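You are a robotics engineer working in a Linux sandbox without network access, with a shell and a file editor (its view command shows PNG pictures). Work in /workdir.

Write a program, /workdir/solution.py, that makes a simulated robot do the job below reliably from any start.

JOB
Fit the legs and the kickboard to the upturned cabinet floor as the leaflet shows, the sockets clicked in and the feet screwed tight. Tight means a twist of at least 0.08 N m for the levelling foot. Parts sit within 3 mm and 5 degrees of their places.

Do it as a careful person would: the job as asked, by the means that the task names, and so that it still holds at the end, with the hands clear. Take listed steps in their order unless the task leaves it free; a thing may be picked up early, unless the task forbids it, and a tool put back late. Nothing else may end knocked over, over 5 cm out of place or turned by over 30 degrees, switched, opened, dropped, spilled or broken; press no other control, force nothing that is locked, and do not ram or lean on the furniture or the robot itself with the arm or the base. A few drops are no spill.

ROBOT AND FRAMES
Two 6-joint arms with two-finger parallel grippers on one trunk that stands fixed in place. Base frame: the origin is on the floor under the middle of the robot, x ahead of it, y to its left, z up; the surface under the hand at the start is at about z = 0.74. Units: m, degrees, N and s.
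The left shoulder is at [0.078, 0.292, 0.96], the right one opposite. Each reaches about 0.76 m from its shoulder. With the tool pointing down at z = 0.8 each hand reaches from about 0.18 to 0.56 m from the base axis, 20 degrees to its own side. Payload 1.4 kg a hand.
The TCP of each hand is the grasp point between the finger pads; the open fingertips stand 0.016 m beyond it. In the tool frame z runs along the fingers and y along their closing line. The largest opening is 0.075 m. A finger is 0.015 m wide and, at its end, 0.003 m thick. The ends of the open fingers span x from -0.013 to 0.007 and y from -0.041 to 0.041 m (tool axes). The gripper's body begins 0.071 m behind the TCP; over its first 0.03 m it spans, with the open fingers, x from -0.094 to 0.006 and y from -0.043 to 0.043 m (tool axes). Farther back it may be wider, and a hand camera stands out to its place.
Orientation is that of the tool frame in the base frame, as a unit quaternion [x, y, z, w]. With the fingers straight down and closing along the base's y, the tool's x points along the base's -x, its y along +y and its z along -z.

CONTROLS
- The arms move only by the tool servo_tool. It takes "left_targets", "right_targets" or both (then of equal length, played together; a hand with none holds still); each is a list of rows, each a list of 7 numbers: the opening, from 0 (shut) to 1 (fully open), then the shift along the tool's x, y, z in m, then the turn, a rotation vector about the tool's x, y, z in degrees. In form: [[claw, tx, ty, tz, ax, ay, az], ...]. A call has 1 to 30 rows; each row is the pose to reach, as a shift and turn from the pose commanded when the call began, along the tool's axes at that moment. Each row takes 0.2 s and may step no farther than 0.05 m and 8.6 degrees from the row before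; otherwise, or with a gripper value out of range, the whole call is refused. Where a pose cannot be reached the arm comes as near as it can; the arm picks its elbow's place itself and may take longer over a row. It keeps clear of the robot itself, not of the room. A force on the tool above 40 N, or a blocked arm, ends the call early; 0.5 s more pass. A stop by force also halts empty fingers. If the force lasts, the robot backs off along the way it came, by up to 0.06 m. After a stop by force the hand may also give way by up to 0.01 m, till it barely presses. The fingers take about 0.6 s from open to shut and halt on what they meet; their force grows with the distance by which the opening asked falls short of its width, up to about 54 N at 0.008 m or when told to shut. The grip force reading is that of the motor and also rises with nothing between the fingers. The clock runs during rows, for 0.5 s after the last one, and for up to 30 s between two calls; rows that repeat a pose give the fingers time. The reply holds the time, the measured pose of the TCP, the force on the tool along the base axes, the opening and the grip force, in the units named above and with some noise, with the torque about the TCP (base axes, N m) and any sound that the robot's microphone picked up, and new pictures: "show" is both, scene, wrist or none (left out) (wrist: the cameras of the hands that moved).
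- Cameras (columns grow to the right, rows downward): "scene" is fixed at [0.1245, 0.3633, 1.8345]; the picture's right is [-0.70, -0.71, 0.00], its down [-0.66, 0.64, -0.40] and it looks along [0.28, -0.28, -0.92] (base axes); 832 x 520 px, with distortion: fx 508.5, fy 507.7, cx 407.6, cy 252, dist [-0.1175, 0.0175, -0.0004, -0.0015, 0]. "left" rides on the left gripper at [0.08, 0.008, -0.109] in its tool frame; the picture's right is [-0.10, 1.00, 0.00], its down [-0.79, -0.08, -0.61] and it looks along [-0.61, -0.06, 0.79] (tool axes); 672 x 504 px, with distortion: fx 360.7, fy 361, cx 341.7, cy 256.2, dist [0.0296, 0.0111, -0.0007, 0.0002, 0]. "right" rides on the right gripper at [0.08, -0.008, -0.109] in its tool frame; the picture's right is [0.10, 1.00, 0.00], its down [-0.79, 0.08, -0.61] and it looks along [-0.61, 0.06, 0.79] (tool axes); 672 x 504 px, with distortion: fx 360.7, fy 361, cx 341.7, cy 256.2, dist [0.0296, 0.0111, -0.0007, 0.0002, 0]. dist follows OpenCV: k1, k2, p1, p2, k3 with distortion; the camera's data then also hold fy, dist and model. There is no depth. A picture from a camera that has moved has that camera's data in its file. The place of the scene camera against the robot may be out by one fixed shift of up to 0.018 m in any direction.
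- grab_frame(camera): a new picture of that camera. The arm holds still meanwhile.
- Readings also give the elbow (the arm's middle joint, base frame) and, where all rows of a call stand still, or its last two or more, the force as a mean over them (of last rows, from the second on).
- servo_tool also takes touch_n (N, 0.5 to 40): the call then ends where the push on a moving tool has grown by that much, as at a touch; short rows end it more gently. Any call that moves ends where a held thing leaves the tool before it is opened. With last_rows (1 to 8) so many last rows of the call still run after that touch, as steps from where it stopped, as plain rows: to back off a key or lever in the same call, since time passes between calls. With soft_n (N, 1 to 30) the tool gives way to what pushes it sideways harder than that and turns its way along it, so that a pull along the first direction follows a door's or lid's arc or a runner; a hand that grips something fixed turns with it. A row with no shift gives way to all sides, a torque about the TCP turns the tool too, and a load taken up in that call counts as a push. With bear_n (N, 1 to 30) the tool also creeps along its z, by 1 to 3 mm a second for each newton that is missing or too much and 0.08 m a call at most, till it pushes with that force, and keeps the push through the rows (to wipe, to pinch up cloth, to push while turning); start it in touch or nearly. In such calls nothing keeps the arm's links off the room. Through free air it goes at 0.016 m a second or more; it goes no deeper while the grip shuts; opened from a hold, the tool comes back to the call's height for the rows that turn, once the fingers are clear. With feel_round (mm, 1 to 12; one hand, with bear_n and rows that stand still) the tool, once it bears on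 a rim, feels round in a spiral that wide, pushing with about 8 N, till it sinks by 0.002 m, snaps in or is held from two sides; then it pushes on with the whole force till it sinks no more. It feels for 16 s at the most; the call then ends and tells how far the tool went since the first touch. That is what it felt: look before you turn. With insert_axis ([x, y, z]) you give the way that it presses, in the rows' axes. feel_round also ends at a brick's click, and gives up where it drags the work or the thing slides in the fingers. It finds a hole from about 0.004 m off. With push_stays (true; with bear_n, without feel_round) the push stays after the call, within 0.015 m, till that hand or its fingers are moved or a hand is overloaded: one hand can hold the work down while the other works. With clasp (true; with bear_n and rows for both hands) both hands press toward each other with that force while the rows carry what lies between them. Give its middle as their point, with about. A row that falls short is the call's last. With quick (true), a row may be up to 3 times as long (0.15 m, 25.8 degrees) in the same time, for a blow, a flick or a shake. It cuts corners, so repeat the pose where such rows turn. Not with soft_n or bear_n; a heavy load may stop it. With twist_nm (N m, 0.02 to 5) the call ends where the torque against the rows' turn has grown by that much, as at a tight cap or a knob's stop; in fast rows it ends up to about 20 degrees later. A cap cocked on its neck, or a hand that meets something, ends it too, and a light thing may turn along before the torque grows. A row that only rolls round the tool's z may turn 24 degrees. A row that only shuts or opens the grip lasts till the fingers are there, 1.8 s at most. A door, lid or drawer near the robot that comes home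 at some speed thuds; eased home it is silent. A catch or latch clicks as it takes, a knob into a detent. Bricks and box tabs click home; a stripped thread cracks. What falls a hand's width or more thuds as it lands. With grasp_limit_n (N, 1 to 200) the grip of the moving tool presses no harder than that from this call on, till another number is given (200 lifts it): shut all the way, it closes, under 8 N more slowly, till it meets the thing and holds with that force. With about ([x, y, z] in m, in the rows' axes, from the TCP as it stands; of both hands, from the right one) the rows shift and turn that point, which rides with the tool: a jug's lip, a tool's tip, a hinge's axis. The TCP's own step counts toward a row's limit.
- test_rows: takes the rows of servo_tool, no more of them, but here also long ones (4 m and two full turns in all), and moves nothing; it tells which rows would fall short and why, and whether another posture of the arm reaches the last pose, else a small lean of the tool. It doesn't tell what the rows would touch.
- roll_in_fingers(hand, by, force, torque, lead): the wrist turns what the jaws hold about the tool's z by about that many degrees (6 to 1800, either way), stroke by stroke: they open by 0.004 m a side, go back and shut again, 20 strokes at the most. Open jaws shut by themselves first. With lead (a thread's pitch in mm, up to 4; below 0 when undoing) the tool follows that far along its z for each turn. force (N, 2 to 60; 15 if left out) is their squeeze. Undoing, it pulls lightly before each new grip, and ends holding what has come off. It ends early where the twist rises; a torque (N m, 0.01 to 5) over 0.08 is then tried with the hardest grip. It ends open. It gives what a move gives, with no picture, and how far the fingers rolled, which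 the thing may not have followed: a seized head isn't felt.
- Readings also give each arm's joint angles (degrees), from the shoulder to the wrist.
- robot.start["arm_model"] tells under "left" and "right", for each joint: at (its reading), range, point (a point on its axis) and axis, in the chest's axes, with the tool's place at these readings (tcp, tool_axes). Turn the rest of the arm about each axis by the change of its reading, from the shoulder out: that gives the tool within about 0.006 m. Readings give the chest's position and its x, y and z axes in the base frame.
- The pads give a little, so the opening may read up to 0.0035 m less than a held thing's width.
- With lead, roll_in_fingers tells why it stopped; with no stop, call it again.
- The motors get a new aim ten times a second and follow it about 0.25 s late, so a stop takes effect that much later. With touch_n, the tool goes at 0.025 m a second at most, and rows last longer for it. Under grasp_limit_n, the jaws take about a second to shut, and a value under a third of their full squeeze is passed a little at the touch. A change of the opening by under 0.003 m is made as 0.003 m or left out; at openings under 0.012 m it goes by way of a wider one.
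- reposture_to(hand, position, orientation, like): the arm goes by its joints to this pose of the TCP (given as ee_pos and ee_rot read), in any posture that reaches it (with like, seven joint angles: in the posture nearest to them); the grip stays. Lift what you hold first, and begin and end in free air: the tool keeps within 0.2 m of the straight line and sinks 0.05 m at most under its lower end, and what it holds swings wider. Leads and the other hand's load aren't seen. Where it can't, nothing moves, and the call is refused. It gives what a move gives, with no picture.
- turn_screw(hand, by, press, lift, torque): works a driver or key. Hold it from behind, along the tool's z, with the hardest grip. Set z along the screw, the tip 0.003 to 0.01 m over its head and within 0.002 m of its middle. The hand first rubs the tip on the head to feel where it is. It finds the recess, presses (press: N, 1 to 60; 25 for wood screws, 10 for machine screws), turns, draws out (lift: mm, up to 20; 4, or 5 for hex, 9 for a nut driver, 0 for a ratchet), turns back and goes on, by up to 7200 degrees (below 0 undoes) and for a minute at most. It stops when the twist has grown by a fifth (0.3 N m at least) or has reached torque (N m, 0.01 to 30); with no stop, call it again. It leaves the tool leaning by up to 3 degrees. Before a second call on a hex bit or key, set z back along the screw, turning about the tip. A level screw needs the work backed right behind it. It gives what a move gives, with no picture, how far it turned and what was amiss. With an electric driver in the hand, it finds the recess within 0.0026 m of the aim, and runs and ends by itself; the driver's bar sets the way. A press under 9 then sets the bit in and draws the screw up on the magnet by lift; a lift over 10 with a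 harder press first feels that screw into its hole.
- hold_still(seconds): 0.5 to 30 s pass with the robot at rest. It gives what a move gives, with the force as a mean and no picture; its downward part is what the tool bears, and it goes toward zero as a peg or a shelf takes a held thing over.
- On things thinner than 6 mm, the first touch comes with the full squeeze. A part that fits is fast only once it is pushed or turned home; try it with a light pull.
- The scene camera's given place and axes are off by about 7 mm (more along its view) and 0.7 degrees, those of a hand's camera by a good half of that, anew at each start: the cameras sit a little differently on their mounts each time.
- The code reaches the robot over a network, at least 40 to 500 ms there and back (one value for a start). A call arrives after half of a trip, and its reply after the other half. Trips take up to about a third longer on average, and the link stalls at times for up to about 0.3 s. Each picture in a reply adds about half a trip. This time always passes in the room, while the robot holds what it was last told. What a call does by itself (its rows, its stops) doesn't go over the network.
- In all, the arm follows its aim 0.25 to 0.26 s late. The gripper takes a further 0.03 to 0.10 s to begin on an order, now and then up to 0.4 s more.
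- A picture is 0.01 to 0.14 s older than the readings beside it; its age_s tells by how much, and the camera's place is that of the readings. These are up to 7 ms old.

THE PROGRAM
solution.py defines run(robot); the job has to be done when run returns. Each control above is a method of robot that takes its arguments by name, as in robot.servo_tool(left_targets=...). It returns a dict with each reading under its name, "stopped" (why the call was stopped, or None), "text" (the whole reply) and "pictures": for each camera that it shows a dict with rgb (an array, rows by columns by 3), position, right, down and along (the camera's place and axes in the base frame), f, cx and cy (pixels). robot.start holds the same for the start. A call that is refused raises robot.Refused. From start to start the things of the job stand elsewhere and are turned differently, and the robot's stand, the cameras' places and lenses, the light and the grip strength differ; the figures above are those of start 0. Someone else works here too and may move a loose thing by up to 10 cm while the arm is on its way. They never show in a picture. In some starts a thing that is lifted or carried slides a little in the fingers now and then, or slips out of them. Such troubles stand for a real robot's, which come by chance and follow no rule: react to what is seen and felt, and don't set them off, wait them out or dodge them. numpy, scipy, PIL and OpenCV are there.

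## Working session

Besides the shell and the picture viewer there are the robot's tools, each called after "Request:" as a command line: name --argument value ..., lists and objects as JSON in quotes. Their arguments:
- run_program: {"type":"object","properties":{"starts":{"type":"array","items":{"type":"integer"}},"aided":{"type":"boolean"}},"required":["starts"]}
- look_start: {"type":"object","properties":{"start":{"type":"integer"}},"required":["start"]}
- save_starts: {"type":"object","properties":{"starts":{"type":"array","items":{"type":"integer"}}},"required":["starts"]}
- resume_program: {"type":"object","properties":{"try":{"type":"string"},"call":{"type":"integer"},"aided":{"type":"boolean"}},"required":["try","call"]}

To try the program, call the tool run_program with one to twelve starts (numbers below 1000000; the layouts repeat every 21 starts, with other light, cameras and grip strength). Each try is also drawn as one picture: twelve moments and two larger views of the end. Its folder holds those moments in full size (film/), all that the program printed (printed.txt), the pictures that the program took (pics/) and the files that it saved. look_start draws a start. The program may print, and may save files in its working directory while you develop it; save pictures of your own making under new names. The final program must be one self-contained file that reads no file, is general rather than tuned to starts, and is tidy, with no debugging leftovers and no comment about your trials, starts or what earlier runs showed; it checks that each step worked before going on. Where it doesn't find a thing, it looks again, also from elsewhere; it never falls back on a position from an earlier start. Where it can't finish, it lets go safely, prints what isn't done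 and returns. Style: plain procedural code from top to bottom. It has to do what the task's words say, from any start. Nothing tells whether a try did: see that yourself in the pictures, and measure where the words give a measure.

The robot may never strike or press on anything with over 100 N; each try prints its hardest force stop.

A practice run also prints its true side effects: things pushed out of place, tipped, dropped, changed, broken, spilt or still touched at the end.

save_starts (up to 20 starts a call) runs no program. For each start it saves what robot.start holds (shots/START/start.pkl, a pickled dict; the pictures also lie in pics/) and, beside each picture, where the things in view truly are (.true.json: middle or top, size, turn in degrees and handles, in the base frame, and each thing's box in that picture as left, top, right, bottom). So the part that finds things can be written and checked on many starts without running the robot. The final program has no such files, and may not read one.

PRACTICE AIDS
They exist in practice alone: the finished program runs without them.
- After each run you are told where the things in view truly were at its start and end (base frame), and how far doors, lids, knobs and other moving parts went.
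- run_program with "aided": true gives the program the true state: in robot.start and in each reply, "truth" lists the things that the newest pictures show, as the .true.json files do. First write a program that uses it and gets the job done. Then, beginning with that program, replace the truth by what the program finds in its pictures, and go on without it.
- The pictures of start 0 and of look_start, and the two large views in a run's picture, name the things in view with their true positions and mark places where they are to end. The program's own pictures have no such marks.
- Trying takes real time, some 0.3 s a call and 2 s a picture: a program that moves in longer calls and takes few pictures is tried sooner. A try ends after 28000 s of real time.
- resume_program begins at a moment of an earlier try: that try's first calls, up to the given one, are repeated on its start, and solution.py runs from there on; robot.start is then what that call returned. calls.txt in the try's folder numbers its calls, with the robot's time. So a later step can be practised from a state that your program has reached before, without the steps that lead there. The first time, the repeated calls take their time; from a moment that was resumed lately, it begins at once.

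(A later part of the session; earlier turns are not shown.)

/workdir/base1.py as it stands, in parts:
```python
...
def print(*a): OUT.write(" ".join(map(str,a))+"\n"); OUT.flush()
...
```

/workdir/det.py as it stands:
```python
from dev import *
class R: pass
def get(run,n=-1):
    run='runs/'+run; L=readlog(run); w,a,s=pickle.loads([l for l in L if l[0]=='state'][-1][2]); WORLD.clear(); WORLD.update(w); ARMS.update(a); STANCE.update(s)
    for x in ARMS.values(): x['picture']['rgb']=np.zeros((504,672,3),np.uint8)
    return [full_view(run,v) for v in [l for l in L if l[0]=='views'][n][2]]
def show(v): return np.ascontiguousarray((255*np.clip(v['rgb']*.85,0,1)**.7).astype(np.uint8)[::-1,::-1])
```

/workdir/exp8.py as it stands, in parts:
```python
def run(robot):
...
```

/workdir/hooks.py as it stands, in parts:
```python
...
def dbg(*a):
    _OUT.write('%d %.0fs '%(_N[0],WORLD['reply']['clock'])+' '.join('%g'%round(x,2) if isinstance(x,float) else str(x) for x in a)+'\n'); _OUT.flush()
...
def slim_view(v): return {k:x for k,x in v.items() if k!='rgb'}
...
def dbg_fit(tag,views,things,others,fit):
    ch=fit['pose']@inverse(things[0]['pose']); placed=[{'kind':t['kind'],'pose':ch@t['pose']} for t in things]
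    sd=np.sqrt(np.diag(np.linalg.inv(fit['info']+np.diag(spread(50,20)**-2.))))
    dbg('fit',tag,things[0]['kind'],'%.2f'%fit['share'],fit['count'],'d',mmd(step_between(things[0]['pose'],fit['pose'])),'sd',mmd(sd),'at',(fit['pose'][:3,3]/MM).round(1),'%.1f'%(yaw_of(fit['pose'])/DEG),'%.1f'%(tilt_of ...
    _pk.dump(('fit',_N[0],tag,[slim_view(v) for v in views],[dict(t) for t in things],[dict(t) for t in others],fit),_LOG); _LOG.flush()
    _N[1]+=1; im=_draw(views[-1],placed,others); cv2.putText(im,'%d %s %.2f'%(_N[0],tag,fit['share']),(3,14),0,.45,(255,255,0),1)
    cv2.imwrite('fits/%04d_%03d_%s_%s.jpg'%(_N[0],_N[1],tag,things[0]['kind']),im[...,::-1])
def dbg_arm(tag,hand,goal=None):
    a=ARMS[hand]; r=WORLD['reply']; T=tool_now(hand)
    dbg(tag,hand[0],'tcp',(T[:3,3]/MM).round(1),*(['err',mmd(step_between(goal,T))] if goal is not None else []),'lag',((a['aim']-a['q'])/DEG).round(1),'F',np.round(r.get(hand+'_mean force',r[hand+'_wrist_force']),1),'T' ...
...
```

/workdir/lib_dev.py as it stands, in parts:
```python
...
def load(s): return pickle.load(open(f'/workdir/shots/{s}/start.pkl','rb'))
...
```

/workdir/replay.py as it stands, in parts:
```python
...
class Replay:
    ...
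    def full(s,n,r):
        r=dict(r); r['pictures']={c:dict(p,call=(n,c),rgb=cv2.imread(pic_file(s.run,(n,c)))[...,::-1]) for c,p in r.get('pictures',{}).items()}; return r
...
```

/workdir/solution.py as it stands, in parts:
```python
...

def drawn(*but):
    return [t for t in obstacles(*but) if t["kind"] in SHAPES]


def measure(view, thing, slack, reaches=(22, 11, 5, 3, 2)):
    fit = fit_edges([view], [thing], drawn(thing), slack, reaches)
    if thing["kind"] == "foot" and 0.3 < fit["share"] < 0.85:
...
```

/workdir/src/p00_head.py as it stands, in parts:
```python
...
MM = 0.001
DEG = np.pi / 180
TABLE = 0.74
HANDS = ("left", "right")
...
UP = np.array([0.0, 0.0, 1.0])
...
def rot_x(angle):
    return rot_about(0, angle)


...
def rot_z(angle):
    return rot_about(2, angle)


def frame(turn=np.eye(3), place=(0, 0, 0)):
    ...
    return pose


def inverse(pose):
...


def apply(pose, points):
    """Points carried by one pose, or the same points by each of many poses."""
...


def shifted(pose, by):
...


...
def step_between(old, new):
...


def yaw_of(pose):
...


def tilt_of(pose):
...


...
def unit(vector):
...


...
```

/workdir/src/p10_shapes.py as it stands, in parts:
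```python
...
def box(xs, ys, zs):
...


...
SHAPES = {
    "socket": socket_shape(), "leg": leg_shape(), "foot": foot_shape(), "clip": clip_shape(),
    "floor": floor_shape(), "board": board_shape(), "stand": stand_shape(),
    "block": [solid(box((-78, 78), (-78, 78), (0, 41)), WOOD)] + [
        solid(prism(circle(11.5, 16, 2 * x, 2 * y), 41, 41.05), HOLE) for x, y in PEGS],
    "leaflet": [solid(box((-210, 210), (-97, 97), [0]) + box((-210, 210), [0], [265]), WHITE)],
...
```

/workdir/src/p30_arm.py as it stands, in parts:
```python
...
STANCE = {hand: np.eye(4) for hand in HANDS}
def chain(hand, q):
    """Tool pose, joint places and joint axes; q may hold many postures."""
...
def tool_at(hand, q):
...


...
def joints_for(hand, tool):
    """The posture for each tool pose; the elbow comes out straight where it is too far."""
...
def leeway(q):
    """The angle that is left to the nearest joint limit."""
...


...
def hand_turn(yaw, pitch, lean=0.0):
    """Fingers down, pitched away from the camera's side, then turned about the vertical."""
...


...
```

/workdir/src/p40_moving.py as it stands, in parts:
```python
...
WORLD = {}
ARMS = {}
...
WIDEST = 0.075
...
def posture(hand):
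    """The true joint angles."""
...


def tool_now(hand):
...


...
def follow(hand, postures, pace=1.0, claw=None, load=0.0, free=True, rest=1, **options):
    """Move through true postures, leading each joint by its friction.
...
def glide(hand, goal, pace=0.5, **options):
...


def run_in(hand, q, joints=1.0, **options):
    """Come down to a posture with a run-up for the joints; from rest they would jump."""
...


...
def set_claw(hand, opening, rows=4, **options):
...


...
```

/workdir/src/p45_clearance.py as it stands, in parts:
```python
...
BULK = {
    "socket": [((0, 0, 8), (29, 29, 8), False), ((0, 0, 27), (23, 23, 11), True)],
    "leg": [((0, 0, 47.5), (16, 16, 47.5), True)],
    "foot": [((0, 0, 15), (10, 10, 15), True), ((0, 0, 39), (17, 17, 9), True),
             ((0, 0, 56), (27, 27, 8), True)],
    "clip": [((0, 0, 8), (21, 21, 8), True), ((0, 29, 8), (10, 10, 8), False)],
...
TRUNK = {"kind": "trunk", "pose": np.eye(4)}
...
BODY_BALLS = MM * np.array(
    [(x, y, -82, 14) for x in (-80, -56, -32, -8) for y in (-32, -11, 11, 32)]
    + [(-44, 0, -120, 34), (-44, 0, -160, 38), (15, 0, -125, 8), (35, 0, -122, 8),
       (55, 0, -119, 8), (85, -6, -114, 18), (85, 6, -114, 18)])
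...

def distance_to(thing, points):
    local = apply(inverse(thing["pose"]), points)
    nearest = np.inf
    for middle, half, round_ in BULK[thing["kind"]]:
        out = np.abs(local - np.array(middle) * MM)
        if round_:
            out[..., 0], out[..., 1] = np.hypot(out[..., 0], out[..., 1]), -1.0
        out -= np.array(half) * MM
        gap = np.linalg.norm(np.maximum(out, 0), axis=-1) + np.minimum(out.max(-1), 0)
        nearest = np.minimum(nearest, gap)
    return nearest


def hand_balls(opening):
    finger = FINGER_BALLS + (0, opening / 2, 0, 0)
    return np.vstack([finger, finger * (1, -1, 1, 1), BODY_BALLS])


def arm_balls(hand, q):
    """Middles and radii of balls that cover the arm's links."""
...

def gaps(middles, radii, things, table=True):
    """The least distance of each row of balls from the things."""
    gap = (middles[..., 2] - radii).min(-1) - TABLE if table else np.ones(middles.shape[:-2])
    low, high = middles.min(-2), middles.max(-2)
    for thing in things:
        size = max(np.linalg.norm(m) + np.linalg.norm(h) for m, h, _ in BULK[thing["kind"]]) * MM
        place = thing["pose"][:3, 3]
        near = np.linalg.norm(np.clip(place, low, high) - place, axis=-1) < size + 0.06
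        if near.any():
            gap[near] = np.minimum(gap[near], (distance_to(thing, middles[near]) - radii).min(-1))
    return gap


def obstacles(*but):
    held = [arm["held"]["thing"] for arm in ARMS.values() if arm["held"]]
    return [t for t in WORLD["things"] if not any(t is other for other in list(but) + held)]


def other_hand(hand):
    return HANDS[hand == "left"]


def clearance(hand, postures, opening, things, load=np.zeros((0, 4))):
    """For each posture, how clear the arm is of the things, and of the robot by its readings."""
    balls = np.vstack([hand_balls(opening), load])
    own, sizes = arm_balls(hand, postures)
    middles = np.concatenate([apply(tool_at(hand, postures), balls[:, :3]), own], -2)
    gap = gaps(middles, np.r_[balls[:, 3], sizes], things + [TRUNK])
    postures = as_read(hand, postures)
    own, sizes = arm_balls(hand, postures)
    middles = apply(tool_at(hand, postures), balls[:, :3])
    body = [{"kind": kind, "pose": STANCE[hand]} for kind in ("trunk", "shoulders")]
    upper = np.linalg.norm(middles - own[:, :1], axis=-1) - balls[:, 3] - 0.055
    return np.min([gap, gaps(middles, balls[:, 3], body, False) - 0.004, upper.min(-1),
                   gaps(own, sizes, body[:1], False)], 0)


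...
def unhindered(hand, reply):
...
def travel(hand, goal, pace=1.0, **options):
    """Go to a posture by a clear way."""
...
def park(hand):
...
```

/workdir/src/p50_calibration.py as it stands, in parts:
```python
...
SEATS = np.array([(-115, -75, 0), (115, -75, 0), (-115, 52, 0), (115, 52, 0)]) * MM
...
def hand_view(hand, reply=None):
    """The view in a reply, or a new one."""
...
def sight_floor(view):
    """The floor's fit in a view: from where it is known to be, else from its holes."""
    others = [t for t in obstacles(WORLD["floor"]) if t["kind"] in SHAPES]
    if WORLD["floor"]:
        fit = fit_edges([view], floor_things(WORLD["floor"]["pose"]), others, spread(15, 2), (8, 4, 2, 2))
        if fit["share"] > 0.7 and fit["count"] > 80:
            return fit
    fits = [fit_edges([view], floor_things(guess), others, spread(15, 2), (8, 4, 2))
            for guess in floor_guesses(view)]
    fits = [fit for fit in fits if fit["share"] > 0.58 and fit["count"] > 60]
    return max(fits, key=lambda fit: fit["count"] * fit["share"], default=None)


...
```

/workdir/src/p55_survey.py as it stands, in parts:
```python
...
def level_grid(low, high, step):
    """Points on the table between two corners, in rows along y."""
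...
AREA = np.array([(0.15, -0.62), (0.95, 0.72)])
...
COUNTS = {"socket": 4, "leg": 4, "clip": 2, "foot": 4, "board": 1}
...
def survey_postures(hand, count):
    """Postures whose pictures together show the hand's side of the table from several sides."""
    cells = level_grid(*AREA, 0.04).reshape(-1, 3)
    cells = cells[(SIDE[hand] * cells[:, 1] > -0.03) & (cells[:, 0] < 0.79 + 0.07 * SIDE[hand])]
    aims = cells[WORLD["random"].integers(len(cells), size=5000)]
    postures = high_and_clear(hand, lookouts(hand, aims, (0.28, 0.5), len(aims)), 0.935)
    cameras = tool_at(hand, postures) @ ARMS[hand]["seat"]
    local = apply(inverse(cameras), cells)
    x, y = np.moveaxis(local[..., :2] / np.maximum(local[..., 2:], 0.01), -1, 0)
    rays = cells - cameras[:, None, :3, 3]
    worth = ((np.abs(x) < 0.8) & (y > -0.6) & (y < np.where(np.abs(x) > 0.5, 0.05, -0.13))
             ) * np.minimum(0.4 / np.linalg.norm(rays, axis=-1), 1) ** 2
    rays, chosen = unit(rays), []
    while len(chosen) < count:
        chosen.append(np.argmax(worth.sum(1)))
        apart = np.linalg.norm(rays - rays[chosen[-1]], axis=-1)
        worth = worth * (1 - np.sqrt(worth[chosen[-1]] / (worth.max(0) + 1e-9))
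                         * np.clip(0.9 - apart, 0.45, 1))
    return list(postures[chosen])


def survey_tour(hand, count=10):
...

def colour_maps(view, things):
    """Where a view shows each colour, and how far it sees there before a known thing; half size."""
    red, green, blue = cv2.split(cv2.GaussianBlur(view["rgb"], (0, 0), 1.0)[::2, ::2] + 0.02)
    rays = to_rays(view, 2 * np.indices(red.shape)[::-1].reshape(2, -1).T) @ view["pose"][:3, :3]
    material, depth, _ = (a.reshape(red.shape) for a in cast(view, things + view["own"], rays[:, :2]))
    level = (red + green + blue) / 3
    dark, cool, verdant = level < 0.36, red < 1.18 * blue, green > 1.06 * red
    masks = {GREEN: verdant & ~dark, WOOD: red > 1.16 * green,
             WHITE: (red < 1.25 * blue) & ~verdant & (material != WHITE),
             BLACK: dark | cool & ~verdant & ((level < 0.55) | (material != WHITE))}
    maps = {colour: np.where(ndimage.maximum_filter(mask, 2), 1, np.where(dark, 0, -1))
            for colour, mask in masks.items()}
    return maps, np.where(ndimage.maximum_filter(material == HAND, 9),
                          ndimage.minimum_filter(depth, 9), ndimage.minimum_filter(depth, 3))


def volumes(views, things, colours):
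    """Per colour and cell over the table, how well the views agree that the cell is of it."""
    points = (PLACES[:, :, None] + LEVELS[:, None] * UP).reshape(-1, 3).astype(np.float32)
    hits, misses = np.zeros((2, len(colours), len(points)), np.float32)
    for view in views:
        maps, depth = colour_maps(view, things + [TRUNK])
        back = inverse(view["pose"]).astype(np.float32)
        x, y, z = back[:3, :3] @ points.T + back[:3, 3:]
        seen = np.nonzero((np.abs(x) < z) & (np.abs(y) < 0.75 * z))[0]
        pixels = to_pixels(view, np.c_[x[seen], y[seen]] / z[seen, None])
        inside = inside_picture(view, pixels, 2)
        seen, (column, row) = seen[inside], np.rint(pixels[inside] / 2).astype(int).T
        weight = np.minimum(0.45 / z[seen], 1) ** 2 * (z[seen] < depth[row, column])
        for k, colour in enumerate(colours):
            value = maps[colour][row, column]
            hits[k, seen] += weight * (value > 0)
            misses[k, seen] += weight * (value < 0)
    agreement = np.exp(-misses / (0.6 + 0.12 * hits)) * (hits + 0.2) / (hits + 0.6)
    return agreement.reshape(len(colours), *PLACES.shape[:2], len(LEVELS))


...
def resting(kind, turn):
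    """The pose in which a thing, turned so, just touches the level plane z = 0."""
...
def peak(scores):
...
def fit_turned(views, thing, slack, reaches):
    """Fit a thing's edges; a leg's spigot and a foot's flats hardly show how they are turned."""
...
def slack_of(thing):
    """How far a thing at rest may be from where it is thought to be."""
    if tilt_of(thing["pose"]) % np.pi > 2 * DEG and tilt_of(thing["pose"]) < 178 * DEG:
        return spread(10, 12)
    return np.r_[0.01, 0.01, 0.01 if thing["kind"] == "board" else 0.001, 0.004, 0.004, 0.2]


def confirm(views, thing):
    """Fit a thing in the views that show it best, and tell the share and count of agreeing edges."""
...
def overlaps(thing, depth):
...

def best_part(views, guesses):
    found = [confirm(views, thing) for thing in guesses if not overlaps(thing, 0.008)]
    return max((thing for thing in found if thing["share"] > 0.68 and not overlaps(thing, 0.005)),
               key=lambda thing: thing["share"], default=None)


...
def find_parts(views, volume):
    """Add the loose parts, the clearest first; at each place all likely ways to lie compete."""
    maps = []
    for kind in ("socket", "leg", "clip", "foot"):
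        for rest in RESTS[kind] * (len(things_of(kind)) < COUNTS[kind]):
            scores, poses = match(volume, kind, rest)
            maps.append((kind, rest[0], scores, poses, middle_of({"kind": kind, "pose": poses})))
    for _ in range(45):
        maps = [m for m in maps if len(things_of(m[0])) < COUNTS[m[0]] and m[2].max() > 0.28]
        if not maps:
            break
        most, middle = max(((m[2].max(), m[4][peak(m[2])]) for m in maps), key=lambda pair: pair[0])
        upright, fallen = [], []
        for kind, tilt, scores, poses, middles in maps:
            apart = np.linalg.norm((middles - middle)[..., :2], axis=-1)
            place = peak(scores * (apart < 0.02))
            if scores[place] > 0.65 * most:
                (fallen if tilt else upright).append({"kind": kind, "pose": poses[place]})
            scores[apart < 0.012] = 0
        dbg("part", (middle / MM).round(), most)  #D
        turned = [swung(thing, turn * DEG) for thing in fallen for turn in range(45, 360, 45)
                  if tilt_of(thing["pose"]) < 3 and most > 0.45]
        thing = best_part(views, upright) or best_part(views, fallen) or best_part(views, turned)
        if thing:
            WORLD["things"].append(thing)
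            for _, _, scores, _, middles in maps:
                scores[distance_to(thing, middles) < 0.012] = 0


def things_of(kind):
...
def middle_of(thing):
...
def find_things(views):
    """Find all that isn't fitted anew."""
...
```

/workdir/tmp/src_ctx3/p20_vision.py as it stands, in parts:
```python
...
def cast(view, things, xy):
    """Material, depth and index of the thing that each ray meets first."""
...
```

View /workdir/tmp/a.png

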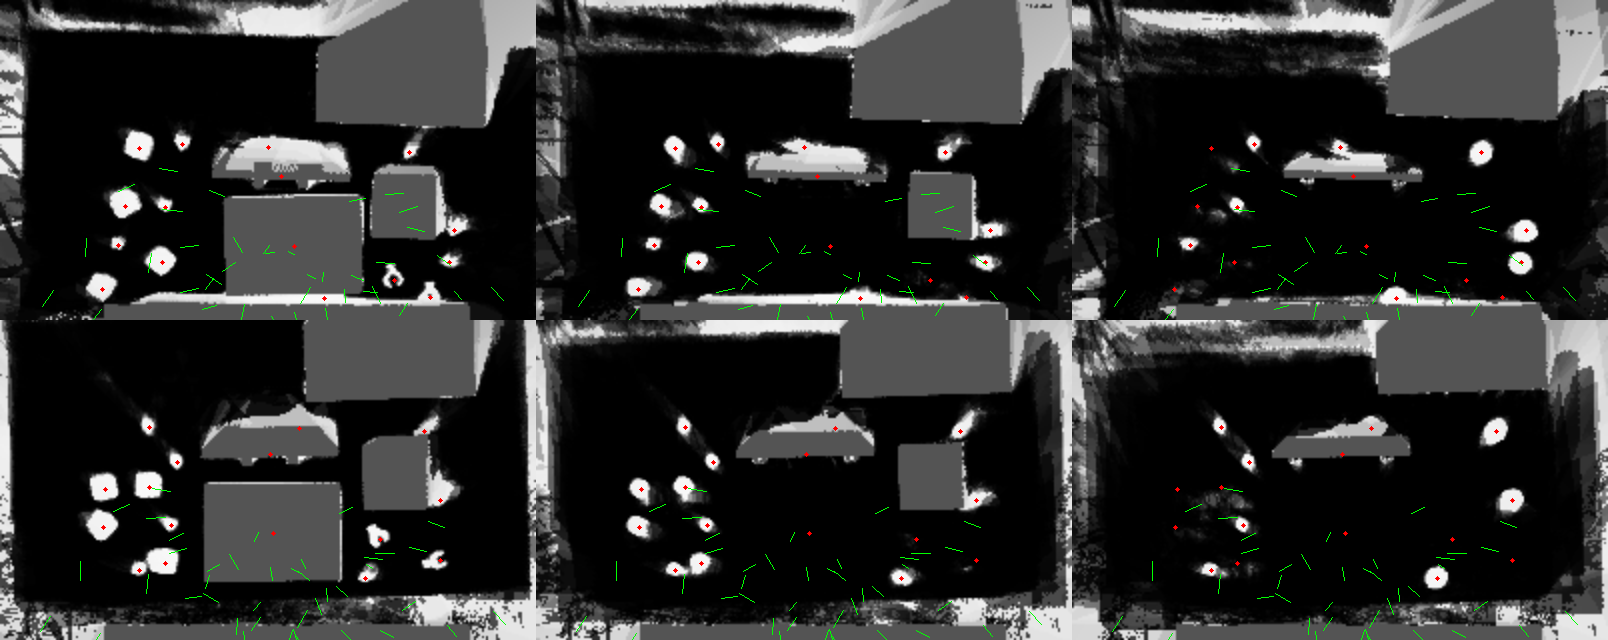

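```bash
cd /workdir; python3 - <<'E'
f='src/p55_survey.py'; s=open(f).read()
s=s.replace('''    cells = level_grid(*AREA, 0.04).reshape(-1, 3)
''','''    cells = level_grid(*AREA, 0.04).reshape(-1, 3) + 0.03 * UP
''')
s=s.replace('''    rays, chosen = unit(rays), []
''','''    rays, chosen = unit(rays), []
    for thing in things_of("board") + things_of("leaflet"):
        for back in np.arange(0, 0.25, 0.015):
            worth *= distance_to(thing, cells - back * rays) > 0
''')
s=s.replace("cast(view, things + view[\"own\"], rays[:, :2]))","cast(view, things + view[\"own\"], rays[:, :2]))").replace("colour_maps(view, things + [TRUNK])","colour_maps(view, things)")
s=s.replace('''def best_part(views, guesses):
    found = [confirm(views, thing) for thing in guesses if not overlaps(thing, 0.008)]
    return max((thing for thing in found if thing["share"] > 0.68 and not overlaps(thing, 0.005)),
''','''def best_part(views, guesses, least):
    found = [confirm(views, thing) for thing in guesses if not overlaps(thing, 0.008)]
    return max((thing for thing in found if thing["share"] > least and not overlaps(thing, 0.005)),
''')
s=s.replace('''        thing = best_part(views, upright) or best_part(views, fallen) or best_part(views, turned)
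''','''        thing = (best_part(views, upright, 0.78 - 0.25 * most) or best_part(views, fallen, 0.75)
                 or best_part(views, turned, 0.68))
''')
s=s.replace('''    if tilt_of(thing["pose"]) % np.pi > 2 * DEG and tilt_of(thing["pose"]) < 178 * DEG:
''','''    if abs(thing["pose"][2, 2]) < np.cos(10 * DEG):
''')
s=s.rstrip()+'''


def survey(views):
    """Look over the table, and once more from other places if something is missing."""
    for _ in range(2):
        for hand in HANDS:
            park(other_hand(hand))
            views += survey_tour(hand)
        dbg_views(views)  #D
        find_things(views)
        dbg_world()  #D
        if all(len(things_of(kind)) == count for kind, count in COUNTS.items()):
            break


'''
open(f,'w').write(s)

f='src/p45_clearance.py'; s=open(f).read()
s=s.replace('''def other_hand(hand):''','''def drawn(*but):
    """The things that show in pictures, and aren't held."""
    return obstacles(*but) + [TRUNK]


def other_hand(hand):''')
open(f,'w').write(s)
f='src/p50_calibration.py'; s=open(f).read()
s=s.replace('''others = [t for t in obstacles(WORLD["floor"]) if t["kind"] in SHAPES]''','''others = drawn(WORLD["floor"])''')
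open(f,'w').write(s)
E
cat > src/p60_grasping.py <<'E'
# ---------------------------------------------------------------- planning moves

PAD = np.array([-0.002, 0.0, 0.008])
# Per part: its width in the fingers, how low on it their tips may go, the least height of the
# pads' middle, and the grip force.
HOLDS = {"socket": (0.046, 0.0185, 0.027, 200), "leg": (0.032, 0.05, 0.06, 200),
         "clip": (0.042, 0.003, 0.008, 22), "foot": (0.053, 0.042, 0.054, 200),
         "board": (0.016, 0.093, 0.1, 200)}
# Per part: its height over the floor when it is home, how far above that it enters, and how
# far off it may be there.
FITS = {"socket": (-0.010, 0.010, 0.0013), "leg": (0.0057, 0.0223, 0.002),
        "clip": (0.028, 0.073, 0.0013), "foot": (0.0703, 0.030, 0.002),
        "board": (0.0, 0.032, 0.002)}
# Per part: in how many turns it fits, the most that the hand may slant while fitting it, and the
# most strain.
LIMITS = {"socket": (4, 29, 0.2), "leg": (4, 41, 0.34), "clip": (1, 41, 0.34),
          "foot": (12, 41, 0.34), "board": (1, 91, 0.9)}
SIDE_REST = {"socket": 105 * DEG, "leg": 90 * DEG, "foot": 71 * DEG}


def open_width(kind):
    return float(np.clip(HOLDS[kind][0] + 0.02, 0.045, WIDEST))


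def grips_of(kind):
    """Tool poses, in a part's frame, that hold it."""
    alongs, yaws, pitches = [0], np.arange(0, 360, 7.5), np.arange(-135, 136, 5)
    if kind == "clip":
        yaws, pitches = yaws[np.abs(yaws % 180 - 90) < 24], np.arange(-40, 61, 4)
    if kind == "board":
        alongs, yaws, pitches = np.arange(-150, 151, 10), [0, 180], np.arange(-90, 91, 3)
    along, yaw, pitch = np.array(list(product(alongs, yaws * np.array(DEG), pitches * DEG))).T
    turns = hand_turn(yaw, pitch)
    depth = -(turns @ (np.array([(-0.010, 0, 0.016), (0.007, 0, 0.016)]) - PAD).T)[:, 2].min(1)
    height = np.maximum(HOLDS[kind][1] + depth, HOLDS[kind][2])
    grips = frame(turns, np.c_[along * MM, 0 * along, height]) @ frame(place=-PAD)
    balls = hand_balls(HOLDS[kind][0] + 0.004)
    gap = distance_to({"kind": kind, "pose": np.eye(4)}, apply(grips, balls[:, :3])) - balls[:, 3]
    return grips[(gap.min(1) > 0) & (gap[:, -len(BODY_BALLS):].min(1) > 0.003)]


GRIPS = {kind: grips_of(kind) for kind in HOLDS}


def home_of(kind, seat, turn=0.0):
    """A part's fitted pose in the floor's frame."""
    place = np.array([0, 0.0985, 0]) if kind == "board" else SEATS[seat]
    return frame(rot_z(turn), place + FITS[kind][0] * UP)


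def backed_off(tools, distance):
    """Tool poses drawn back, halfway between straight up and along the fingers."""
    return shifted(tools, distance * unit(UP - tools[..., :3, 2]))


def strain(hand, tools, opening, things, rise=0.035, slack=0.0):
    """What it costs the hand to work at each tool pose and over it; infinite where it can't.

    With a slack of 1, the margins that a plan keeps may be used up.
    """
    shape, tools = tools.shape[:-2], tools.reshape(-1, 4, 4)
    q, above = joints_for(hand, tools), joints_for(hand, shifted(tools, rise * UP))
    keep = np.nonzero(np.minimum(leeway(q) - 1.5 * DEG, leeway(above) + DEG) > -3.5 * DEG * slack)[0]
    gap = np.full(len(tools), 1.0)
    for postures in (q, joints_for(hand, backed_off(tools, 0.025)), above):
        for part in np.array_split(keep, len(keep) // 4000 + 1) if len(keep) else []:
            gap[part] = np.minimum(gap[part], clearance(hand, postures[part], opening, things))
        keep = keep[gap[keep] > -0.003 * slack]
    cost = np.full(len(tools), np.inf)
    q, wrist = q[keep], chain(hand, q[keep])[1][:, 3:5, :2]
    cost[keep] = (np.linalg.norm(wrist - apply(tools[keep], PAD)[:, None, :2], axis=-1).sum(1)
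                  + 0.02 * np.abs(q[:, 5]) + 0.03 * np.maximum(1 - leeway(q) / (10 * DEG), 0)
                  + 0.5 * np.maximum(48 * DEG - np.minimum(q, above[keep])[:, 2], 0)
                  + 15 * np.maximum(0.003 - gap[keep], 0))
    return cost.reshape(shape)


def turns_of(kind):
    return np.arange(LIMITS[kind][0]) * 2 * np.pi / LIMITS[kind][0]


def seat_costs(hand, thing, seat, grips, slack=0.0):
    """Per turn of the part and grip, the cost of fitting it at a seat."""
    kind = thing["kind"]
    things = [t for t in obstacles(thing) if t.get("seat") != seat or kind in ("leg", "board")]
    upright = grips[:, 2, 2] < -np.cos((LIMITS[kind][1] + 8 * slack) * DEG)
    costs = np.full((LIMITS[kind][0], len(grips)), np.inf)
    tools = (WORLD["floor"]["pose"] @ home_of(kind, seat, turns_of(kind)))[:, None] @ grips[upright]
    costs[:, upright] = strain(hand, tools, open_width(kind), things, FITS[kind][1] + 0.012, slack)
    return np.where(costs < LIMITS[kind][2] + 0.2 * slack, costs, np.inf)


def pick_costs(hand, thing, poses, grips):
    """Per pose of a part and grip, the cost of taking it up or putting it down there."""
    tools = poses[..., None, :, :] @ grips
    slant = np.abs(tools[..., 2, 1])
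    level = slant < np.sin(8 * DEG)
    costs = np.full(level.shape, np.inf)
    costs[level] = 0.4 * strain(hand, tools[level], open_width(thing["kind"]), obstacles(thing))
    return costs + 0.4 * slant


def is_fallen(thing):
    return tilt_of(thing["pose"]) > 20 * DEG


def rest_poses(thing):
    """Poses on the free middle of the cabinet floor in which a part can be put down."""
    kind, pose = thing["kind"], thing["pose"]
    spots = apply(WORLD["floor"]["pose"], box((-0.035, 0.035), (-0.075, -0.025, 0.025, 0.075), [0]))
    for other in obstacles(thing, WORLD["floor"]):
        spots = spots[distance_to(other, spots + 0.02 * UP) > 0.045]
    tilts = [np.eye(3)]
    if is_fallen(thing) and kind in SIDE_REST:
        tilts.append(rot_x(SIDE_REST[kind]) @ rot_z(np.arctan2(pose[2, 0], pose[2, 1])))
    poses = np.array([resting(kind, rot_z(yaw * DEG) @ tilt)
                      for tilt in tilts for yaw in range(0, 360, 15)])
    poses = shifted(poses, -middle_of({"kind": kind, "pose": poses}) * (1, 1, 0))
    return shifted(poses, spots[:, None]).reshape(-1, 4, 4)


def some_of(costs, count):
    """Indices of some cheap choices, not all alike."""
    order = np.argsort(costs + WORLD["random"].uniform(0, 0.06, len(costs)))[:count]
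    return order[np.isfinite(costs[order])]


def staged_plan(thing, picks, fits):
    """The first move of the cheapest way to a seat that puts the part down on the way."""
    poses, grips = rest_poses(thing), GRIPS[thing["kind"]]
    level = np.nonzero(np.abs((thing["pose"] @ grips)[:, 2, 1]) < np.sin(4 * DEG))[0]
    chosen = {hand: np.unique(np.concatenate([some_of(picks[hand], 60), some_of(fits[hand], 90),
                                              level if is_fallen(thing) else level[:0]]))
              for hand in HANDS}
    rests = {hand: pick_costs(hand, thing, poses, grips[chosen[hand]]) for hand in HANDS}
    to_go = np.full(len(poses), np.inf)
    for _ in range(3):
        onward = {hand: np.minimum(fits[hand][chosen[hand]], 0.3 + (rests[hand] + to_go[:, None])
                                   .min(0, initial=np.inf)) for hand in HANDS}
        to_go = np.min([(rests[hand] + onward[hand]).min(1, initial=np.inf) for hand in HANDS], 0)
    plan = {"cost": np.inf}
    for hand in HANDS:
        total = picks[hand][chosen[hand]] + rests[hand] + to_go[:, None]
        if total.min(initial=np.inf) < plan["cost"]:
            pose, grip = peak(-total)
            plan = {"cost": total.min(), "hand": hand, "thing": thing, "seat": None,
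                    "pose": poses[pose], "grip": grips[chosen[hand][grip]]}
    return plan


def plan_move(things, seats):
    """The next move: share the parts out to the seats, and serve the farthest seat first."""
    kind = things[0]["kind"]
    picks = [{hand: pick_costs(hand, thing, thing["pose"], GRIPS[kind]) + 0.15 * thing.get(hand, 0)
              for hand in HANDS} for thing in things]
    fits = [{hand: seat_costs(hand, things[0], seat, GRIPS[kind]).min(0) for hand in HANDS}
            for seat in seats]
    direct = np.array([[[pick[hand] + fit[hand] for hand in HANDS] for fit in fits] for pick in picks])
    staged = np.array([[1 + min(min(pick[hand].min() for hand in HANDS), 5)] for pick in picks])
    table = np.minimum(direct.min((2, 3)), staged)
    ahead = apply(WORLD["floor"]["pose"], SEATS[seats])[:, 0]
    for i, j in sorted(zip(*linear_sum_assignment(table)), key=lambda pair: -ahead[pair[1]]):
        if table[i, j] < staged[i, 0]:
            side, grip = peak(-direct[i, j])
            return {"cost": table[i, j], "hand": HANDS[side], "thing": things[i], "seat": seats[j],
                    "grip": GRIPS[kind][grip]}
        if table[i, j] < 5:
            plan = staged_plan(things[i], picks[i], fits[j])
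            if np.isfinite(plan["cost"]):
                return plan
    raise RuntimeError("no hand can take a %s to its place" % kind)


# ---------------------------------------------------------------- taking parts up and putting them down

def measure(view, thing, slack, reaches=(22, 11, 5, 3, 2)):
    fit = fit_turned([view], thing, slack, reaches)
    dbg_fit("m", [view], [thing], drawn(thing), fit)  #D
    return fit


def standing(pose, height):
    return frame(rot_z(yaw_of(pose)), (*pose[:2, 3], height))


def sight_part(view, thing, reaches=(22, 11, 5, 3, 2)):
    """Where a view has a part that is at rest."""
    fit = measure(view, thing, np.r_[0.02, 0.02, 0.002, 0.003, 0.003, 0.2], reaches)
    if fit["share"] < 0.58:
        raise RuntimeError("a %s isn't where it was" % thing["kind"])
    return fit["pose"]


def reach(hand, tool, **options):
    """Come to a tool pose from nearby, again if the joints stop short."""
    for _ in range(3):
        reply = run_in(hand, joints_for(hand, tool), **options)
        if np.linalg.norm(tool_now(hand)[:3, 3] - tool[:3, 3]) < 0.0025:
            break
    return reply


def grasp(hand, kind):
    set_claw(hand, 0.0, 6, grasp_limit_n=HOLDS[kind][3])
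    dbg_arm("shut", hand)  #D
    if abs(ARMS[hand]["opening"] + 0.001 - HOLDS[kind][0]) > 0.004:
        set_claw(hand, open_width(kind))
        raise RuntimeError("the fingers missed the %s" % kind)


def pick(plan):
    """Take a part up, looking at it on the way down. Tells whether it was where the plan had it."""
    hand, thing = plan["hand"], plan["thing"]
    kind, expected = thing["kind"], thing["pose"]
    park(other_hand(hand))
    reply = travel(hand, joints_for(hand, backed_off(expected @ plan["grip"], 0.05)),
                   claw=open_width(kind) / WIDEST, rest=2, show="wrist")
    pose = sight_part(hand_view(hand, reply), thing)
    thing["pose"] = frame(pose[:3, :3], (*pose[:2, 3], expected[2, 3]))
    change = step_between(expected, thing["pose"])
    if np.linalg.norm(change[:3]) > 0.007 or (
            kind != "foot" and not is_fallen(thing) and abs(change[5]) > 12 * DEG):
        return False
    tool = frame(expected[:3, :3], pose[:3, 3]) @ plan["grip"]
    if kind == "clip":
        tool = pose @ plan["grip"]
    unhindered(hand, glide(hand, backed_off(tool, 0.02), 0.3, rest=0))
    view = hand_view(hand, reach(hand, tool, show="wrist"))
    dbg_arm("at grasp", hand, tool)  #D
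    pose = sight_part(view, dict(thing, pose=pose), (12, 5, 3, 2)) if False else pose
    grasp(hand, kind)
    grip = inverse(tool_now(hand)) @ pose
    grip[1, 3] -= apply(grip, apply(plan["grip"], PAD))[1]
    ARMS[hand]["held"] = {"thing": thing, "grip": grip}
    unhindered(hand, glide(hand, shifted(tool_now(hand), 0.035 * UP)))
    return True


def part_now(hand):
    return tool_now(hand) @ ARMS[hand]["held"]["grip"]


def tool_for(hand, part):
    return part @ inverse(ARMS[hand]["held"]["grip"])


def let_go(hand, rise):
    """Open without strain on the part, and draw the hand up. Returns the view from there."""
    thing = ARMS[hand]["held"]["thing"]
    follow(hand, posture(hand), free=False)
    thing["pose"], tool = part_now(hand), tool_now(hand)
    ARMS[hand]["held"] = None
    set_claw(hand, open_width(thing["kind"]))
    dbg_arm("open", hand, tool)  #D
    goal = next(pose for pose in (shifted(tool, rise * UP), backed_off(tool, rise), tool)
                if pose is tool or leeway(joints_for(hand, pose)) > -2 * DEG)
    return hand_view(hand, glide(hand, goal, 0.4, rest=2, show="wrist"))


E
cat >> hooks.py <<'E'
def dbg_views(views):
    _pk.dump(('views',_N[0],[slim_view(v) for v in views]),_LOG); _LOG.flush()
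def dbg_world():
    dbg('WORLD',' '.join('%s%s%s'%(t['kind'],(middle_of(t)/MM).round().astype(int).tolist(),'' if tilt_of(t['pose'])<.1 else 't%.0f'%(tilt_of(t['pose'])/DEG)) for t in WORLD['things'] if 'seat' not in t))
E
cat > tmp/w.py <<'E'
import sys,time; sys.path.insert(0,'/workdir')
from det import *
import dev
dev.dbg=lambda *a:None
def world(s):
    w,a,st=pickle.load(open('/workdir/tmp/world%d.pkl'%s,'rb')); WORLD.clear(); WORLD.update(w); ARMS.update(a); STANCE.update(st)
    for x in ARMS.values(): x['picture']['rgb']=np.zeros((504,672,3),np.uint8)
def seat_it(t,seat): t.update(seat=seat,pose=WORLD['floor']['pose']@home_of(t['kind'],seat))
def slant(T): return np.arccos(-T[2,2])/DEG
E
cat > tmp/pl.py <<'E'
from w import *
for s in map(int,sys.argv[1:]):
    world(s); t0=time.time(); out=''
    for kind,seats in (('socket',[0,1,2,3]),('leg',[0,1,2,3]),('clip',[2,3]),('foot',[0,1,2,3])):
        for k in range(12):
            loose=[t for t in things_of(kind) if 'seat' not in t]
            if not seats or not loose: break
            try: p=plan_move(loose,seats)
            except RuntimeError as e:
                out+=' !!%s%s'%(kind,[(middle_of(t)[:2]/MM).round().tolist() for t in loose])
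                for t,x in zip(loose,seats): seat_it(t,x)
                break
            t=p['thing']; T=t['pose']@p['grip']
            out+=' %s%s%s/%.0f'%(kind[0],p['hand'][0].upper(),p['seat'] if p['seat'] is not None else '_' if p['pose'][2,2]>.9 else '~',slant(T))
            if p['seat'] is None: t['pose']=p['pose']
            else: seat_it(t,p['seat']); seats.remove(p['seat'])
    print(s,'%.0fs'%(time.time()-t0),out,flush=True)
E
cd tmp; export OMP_NUM_THREADS=1 OPENBLAS_NUM_THREADS=1; (timeout 550 python3 pl.py 0 1 2 3 4 5 6 7 8 9 10 > o1.txt 2>&1 &  timeout 550 python3 pl.py 11 12 13 14 15 16 17 18 19 20 > o2.txt 2>&1; wait); cat o1.txt o2.txt
```

```text
0 123s  sL2/10 sL3/10 sL0/5 sL1/10 lL2/15 lL3/10 lL0/10 lL1/10 cR2/32 cR3/4 fL2/5 fR3/10 fR0/20 fR1/10
1 128s  sL2/25 sL3/10 sL0/10 sL_/50 sR1/10 lL2/10 lL3/10 lL0/10 lL1/15 cL2/4 cR_/36 cL3/12 fR3/15 fL0/20 fR1/10 !!foot[[619.0, -19.0]]
2 111s  sL3/10 sL2/10 sL1/10 sL_/30 sL0/10 lL3/20 lL2/30 lL1/10 lL0/35 cR_/8 cR_/20 cL3/12 cL2/12 fR3/30 fL2/10 fR1/10 fR0/40
3 118s  sL2/10 sL_/45 sR3/10 sL0/10 sL1/10 lL2/10 lL3/40 lL0/35 lL1/10 cR_/12 cL2/12 cR3/12 fR3/15 fR0/35 fR1/10 !!foot[[683.0, -95.0]]
11 97s  sL3/20 sL2/10 sL1/10 sL0/10 lL3/25 lL2/15 lL1/10 lL0/10 !!clip[[201.0, -355.0]] fR3/10 fR1/10 fR0/10
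12 151s  sL2/10 sL3/15 sL0/10 sL1/10 lL2/10 lL_/50 lR3/10 lL0/35 lL1/25 cR_/12 cL2/12 cR3/8 fL2/15 fR3/10 fR0/30 fR1/15
13 92s  sL3/20 sL2/10 sL1/10 sL0/10 lL_/55 lL2/10 lL1/10 lL0/35 !!leg[[675.0, 98.0]] cR3/20 !!clip[[572.0, -336.0]] fR3/30 fL2/25 fR1/10 fR0/40
14 158s  sL3/25 sL2/10 sL1/10 sL0/10 lL_/70 lR3/10 lL2/10 lL1/20 lL_/55 lL0/10 cR3/12 cR_/12 cL2/12 fR3/10 fR2/30 fR1/10 fR0/35
```

```bash
cd /workdir/tmp; export OMP_NUM_THREADS=1 OPENBLAS_NUM_THREADS=1; cat > pf.py <<'E'
from w import *
import cProfile,pstats
world(3); print({k:len(g) for k,g in GRIPS.items()})
cProfile.run("plan_move(things_of('socket'),[0,1,2,3]); plan_move(things_of('clip'),[2,3])",'p.prof')
pstats.Stats('p.prof').sort_stats('tottime').print_stats(10)
E
python3 pf.py | cut -c1-150 | grep -v "^$"
```

```text
{'socket': 1572, 'leg': 2640, 'clip': 364, 'foot': 2640, 'board': 2174}
Tue Dec 29 20:57:28 2026    p.prof
         216685 function calls in 19.132 seconds
   Ordered by: internal time
   List reduced from 158 to 10 due to restriction <10>
   ncalls  tottime  percall  cumtime  percall filename:lineno(function)
     8983   11.819    0.001   11.819    0.001 {method 'reduce' of 'numpy.ufunc' objects}
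      847    3.823    0.005   16.071    0.019 /workdir/src/p45_clearance.py:53(distance_to)
     1393    1.237    0.001    1.243    0.001 /workdir/src/p00_head.py:60(apply)
      210    0.452    0.002   17.884    0.085 /workdir/src/p45_clearance.py:80(gaps)
      376    0.185    0.000    0.422    0.001 /workdir/src/p30_arm.py:12(chain)
     2902    0.108    0.000    0.118    0.000 /workdir/src/p00_head.py:26(rot_about)
       70    0.093    0.001   18.917    0.270 /workdir/src/p45_clearance.py:107(clearance)
       78    0.071    0.001    0.104    0.001 /workdir/src/p30_arm.py:39(joints_for)
      437    0.069    0.000    0.069    0.000 {method 'cumsum' of 'numpy.ndarray' objects}
```

```bash
cd /workdir; python3 - <<'E'
f='src/p45_clearance.py'; s=open(f).read()
a=s.index('def distance_to('); b=s.index('def hand_balls(')
s=s[:a]+'''def distance_to(thing, points):
    back, shape = inverse(thing["pose"]) / MM, np.shape(points)[:-1]
    local = (back[:3, :3] @ np.reshape(points, (-1, 3)).T + back[:3, 3:]).astype(np.float32)
    nearest = np.inf
    for middle, half, round_ in BULK[thing["kind"]]:
        x, y, z = (np.abs(row - at) for row, at in zip(local, middle))
        out = [np.sqrt(x * x + y * y) - half[0]] if round_ else [x - half[0], y - half[1]]
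        out.append(z - half[2])
        nearest = np.minimum(nearest, np.sqrt(sum(np.maximum(way, 0) ** 2 for way in out))
                             + np.minimum(np.maximum.reduce(out), 0))
    return nearest.reshape(shape) * MM


'''+s[b:]
a=s.index('def gaps('); b=s.index('def obstacles(')
s=s[:a]+'''def gaps(middles, radii, things, table=True):
    """The least distance of each row of balls from the things; far ones aren't measured."""
    gap = (middles[..., 2] - radii).min(-1) - TABLE if table else np.ones(middles.shape[:-2])
    centres = (middles[:, 0] + middles[:, -1]) / 2
    size = np.sqrt(((middles - centres[:, None]) ** 2 @ np.ones(3)).max(-1)) + radii.max()
    for thing in things:
        near = distance_to(thing, centres) - size < np.minimum(gap, 0.045)
        if near.any():
            gap[near] = np.minimum(gap[near], (distance_to(thing, middles[near]) - radii).min(-1))
    return gap


'''+s[b:]
s=s.replace('''    own, sizes = arm_balls(hand, postures)
    middles = np.concatenate([apply(tool_at(hand, postures), balls[:, :3]), own], -2)
    gap = gaps(middles, np.r_[balls[:, 3], sizes], things + [TRUNK])
    postures = as_read''','''    gap = np.minimum(gaps(apply(tool_at(hand, postures), balls[:, :3]), balls[:, 3], things + [TRUNK]),
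                     gaps(*arm_balls(hand, postures), things + [TRUNK]))
    postures = as_read''')
s=s.replace('''    upper = np.linalg.norm(middles - own[:, :1], axis=-1) - balls[:, 3] - 0.055
''','''    upper = np.sqrt((middles - own[:, :1]) ** 2 @ np.ones(3)) - balls[:, 3] - 0.055
''')
open(f,'w').write(s)
E
cd tmp; export OMP_NUM_THREADS=1 OPENBLAS_NUM_THREADS=1; python3 pf.py | cut -c1-150 | grep -v "^$" | head -12;  (timeout 550 python3 pl.py 4 5 6 7 8 9 10 > o1.txt 2>&1 &  timeout 550 python3 pl.py 15 16 17 18 19 20 > o2.txt 2>&1; wait); cat o1.txt o2.txt
```

```text
{'socket': 1572, 'leg': 2640, 'clip': 364, 'foot': 2640, 'board': 2174}
Tue Dec 29 20:57:48 2026    p.prof
         272214 function calls in 2.297 seconds
   Ordered by: internal time
   List reduced from 153 to 10 due to restriction <10>
   ncalls  tottime  percall  cumtime  percall filename:lineno(function)
     3903    0.485    0.000    0.956    0.000 /workdir/src/p45_clearance.py:53(distance_to)
      280    0.318    0.001    1.369    0.005 /workdir/src/p45_clearance.py:80(gaps)
    13298    0.206    0.000    0.206    0.000 {method 'reduce' of 'numpy.ufunc' objects}
      546    0.204    0.000    0.206    0.000 /workdir/src/p00_head.py:60(apply)
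      376    0.170    0.000    0.361    0.001 /workdir/src/p30_arm.py:12(chain)
    27941    0.133    0.000    0.133    0.000 /workdir/src/p45_clearance.py:61(<genexpr>)
4 15s  sL0/20 sL1/10 sL2/10 sL3/10 lL0/30 lL1/10 lL2/20 lL3/35 cR2/12 !!clip[[674.0, -257.0]] fR0/25 fR_/45 fL1/10 fR2/10 fL3/25
5 23s  sL2/10 sL3/10 sL0/10 sL1/10 lL2/10 lL3/40 lL0/10 lL1/5 cR2/40 cR3/12 fL2/40 fR3/10 fR~/23 fL0/41 fR1/10
6 13s  sL3/20 sL2/10 sL1/10 sL0/10 lL2/10 lL1/10 lL0/35 lL_/70 lL3/20 cR3/20 !!clip[[658.0, -236.0]] fR3/25 fL2/15 fR1/10 fR0/40
7 15s  sL_/40 sR3/15 sL2/10 sL1/10 sL0/10 lL2/15 lL1/30 lL0/10 !!leg[[743.0, 220.0]] cR3/20 cR_/12 cL2/12 fR3/25 fL2/25 fR1/10 fL0/10
8 26s  sL3/10 sL2/10 sL1/10 sL0/25 lL3/30 lL2/10 lL1/10 lL0/10 cR3/12 cR2/40 fR3/10 fR~/45 fL2/41 fR1/10 fR0/25
9 16s  sL3/10 sL2/15 sL_/35 sL1/10 sL0/10 lL3/40 lL2/10 lL1/10 lL0/30 cR3/24 cL2/28 fR3/30 fL2/10 fR1/10 fL0/15
10 22s  sL2/10 sL_/35 sL3/10 sL0/10 sL1/10 lL2/30 lL3/30 lL0/10 lL1/10 cR_/12 cL2/12 cR3/12 fL2/10 fR3/20 fL0/10 fR1/10
15 27s  sL2/10 sL3/25 sL0/10 sL1/10 lL2/10 lR3/40 lL0/10 lL1/15 cR_/12 cL2/12 cR3/4 fR~/23 fL2/46 fR3/10 fR0/25 fR1/10
16 24s  sL2/10 sL3/25 sL0/10 sL1/10 lL2/10 lL_/55 lR3/10 lL_/50 lL0/10 lL1/10 cR_/24 cL2/12 cR3/12 fL2/15 fR3/10 fR0/20 fR1/10
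17 15s  sL2/10 sL_/55 sL0/10 sR1/10 !!socket[[800.0, 246.0]] lL2/10 lL3/35 lL0/10 lL1/15 cR2/36 cR3/12 fR2/35 fR3/10 fR0/20 fR1/10
18 16s  sL2/10 sL3/10 sL0/25 sL1/10 lL2/30 lL3/30 lL0/25 lL1/10 cL2/12 cR3/12 fL2/10 fR3/20 fL0/30 fR1/10
19 12s  sL3/20 sL2/10 sL1/10 sL0/10 lL3/40 lL2/15 lL1/10 lL0/10 cR3/12 cR2/40 fR3/10 fR1/10 fR0/35
20 18s  sL_/30 sR0/10 sL3/10 sL2/20 !!socket[[723.0, 57.0]] lL1/10 lL_/70 lR0/10 lL3/10 lL2/10 cR3/32 cR2/12 fL1/40 fR0/35 fR3/35 fR2/10
```

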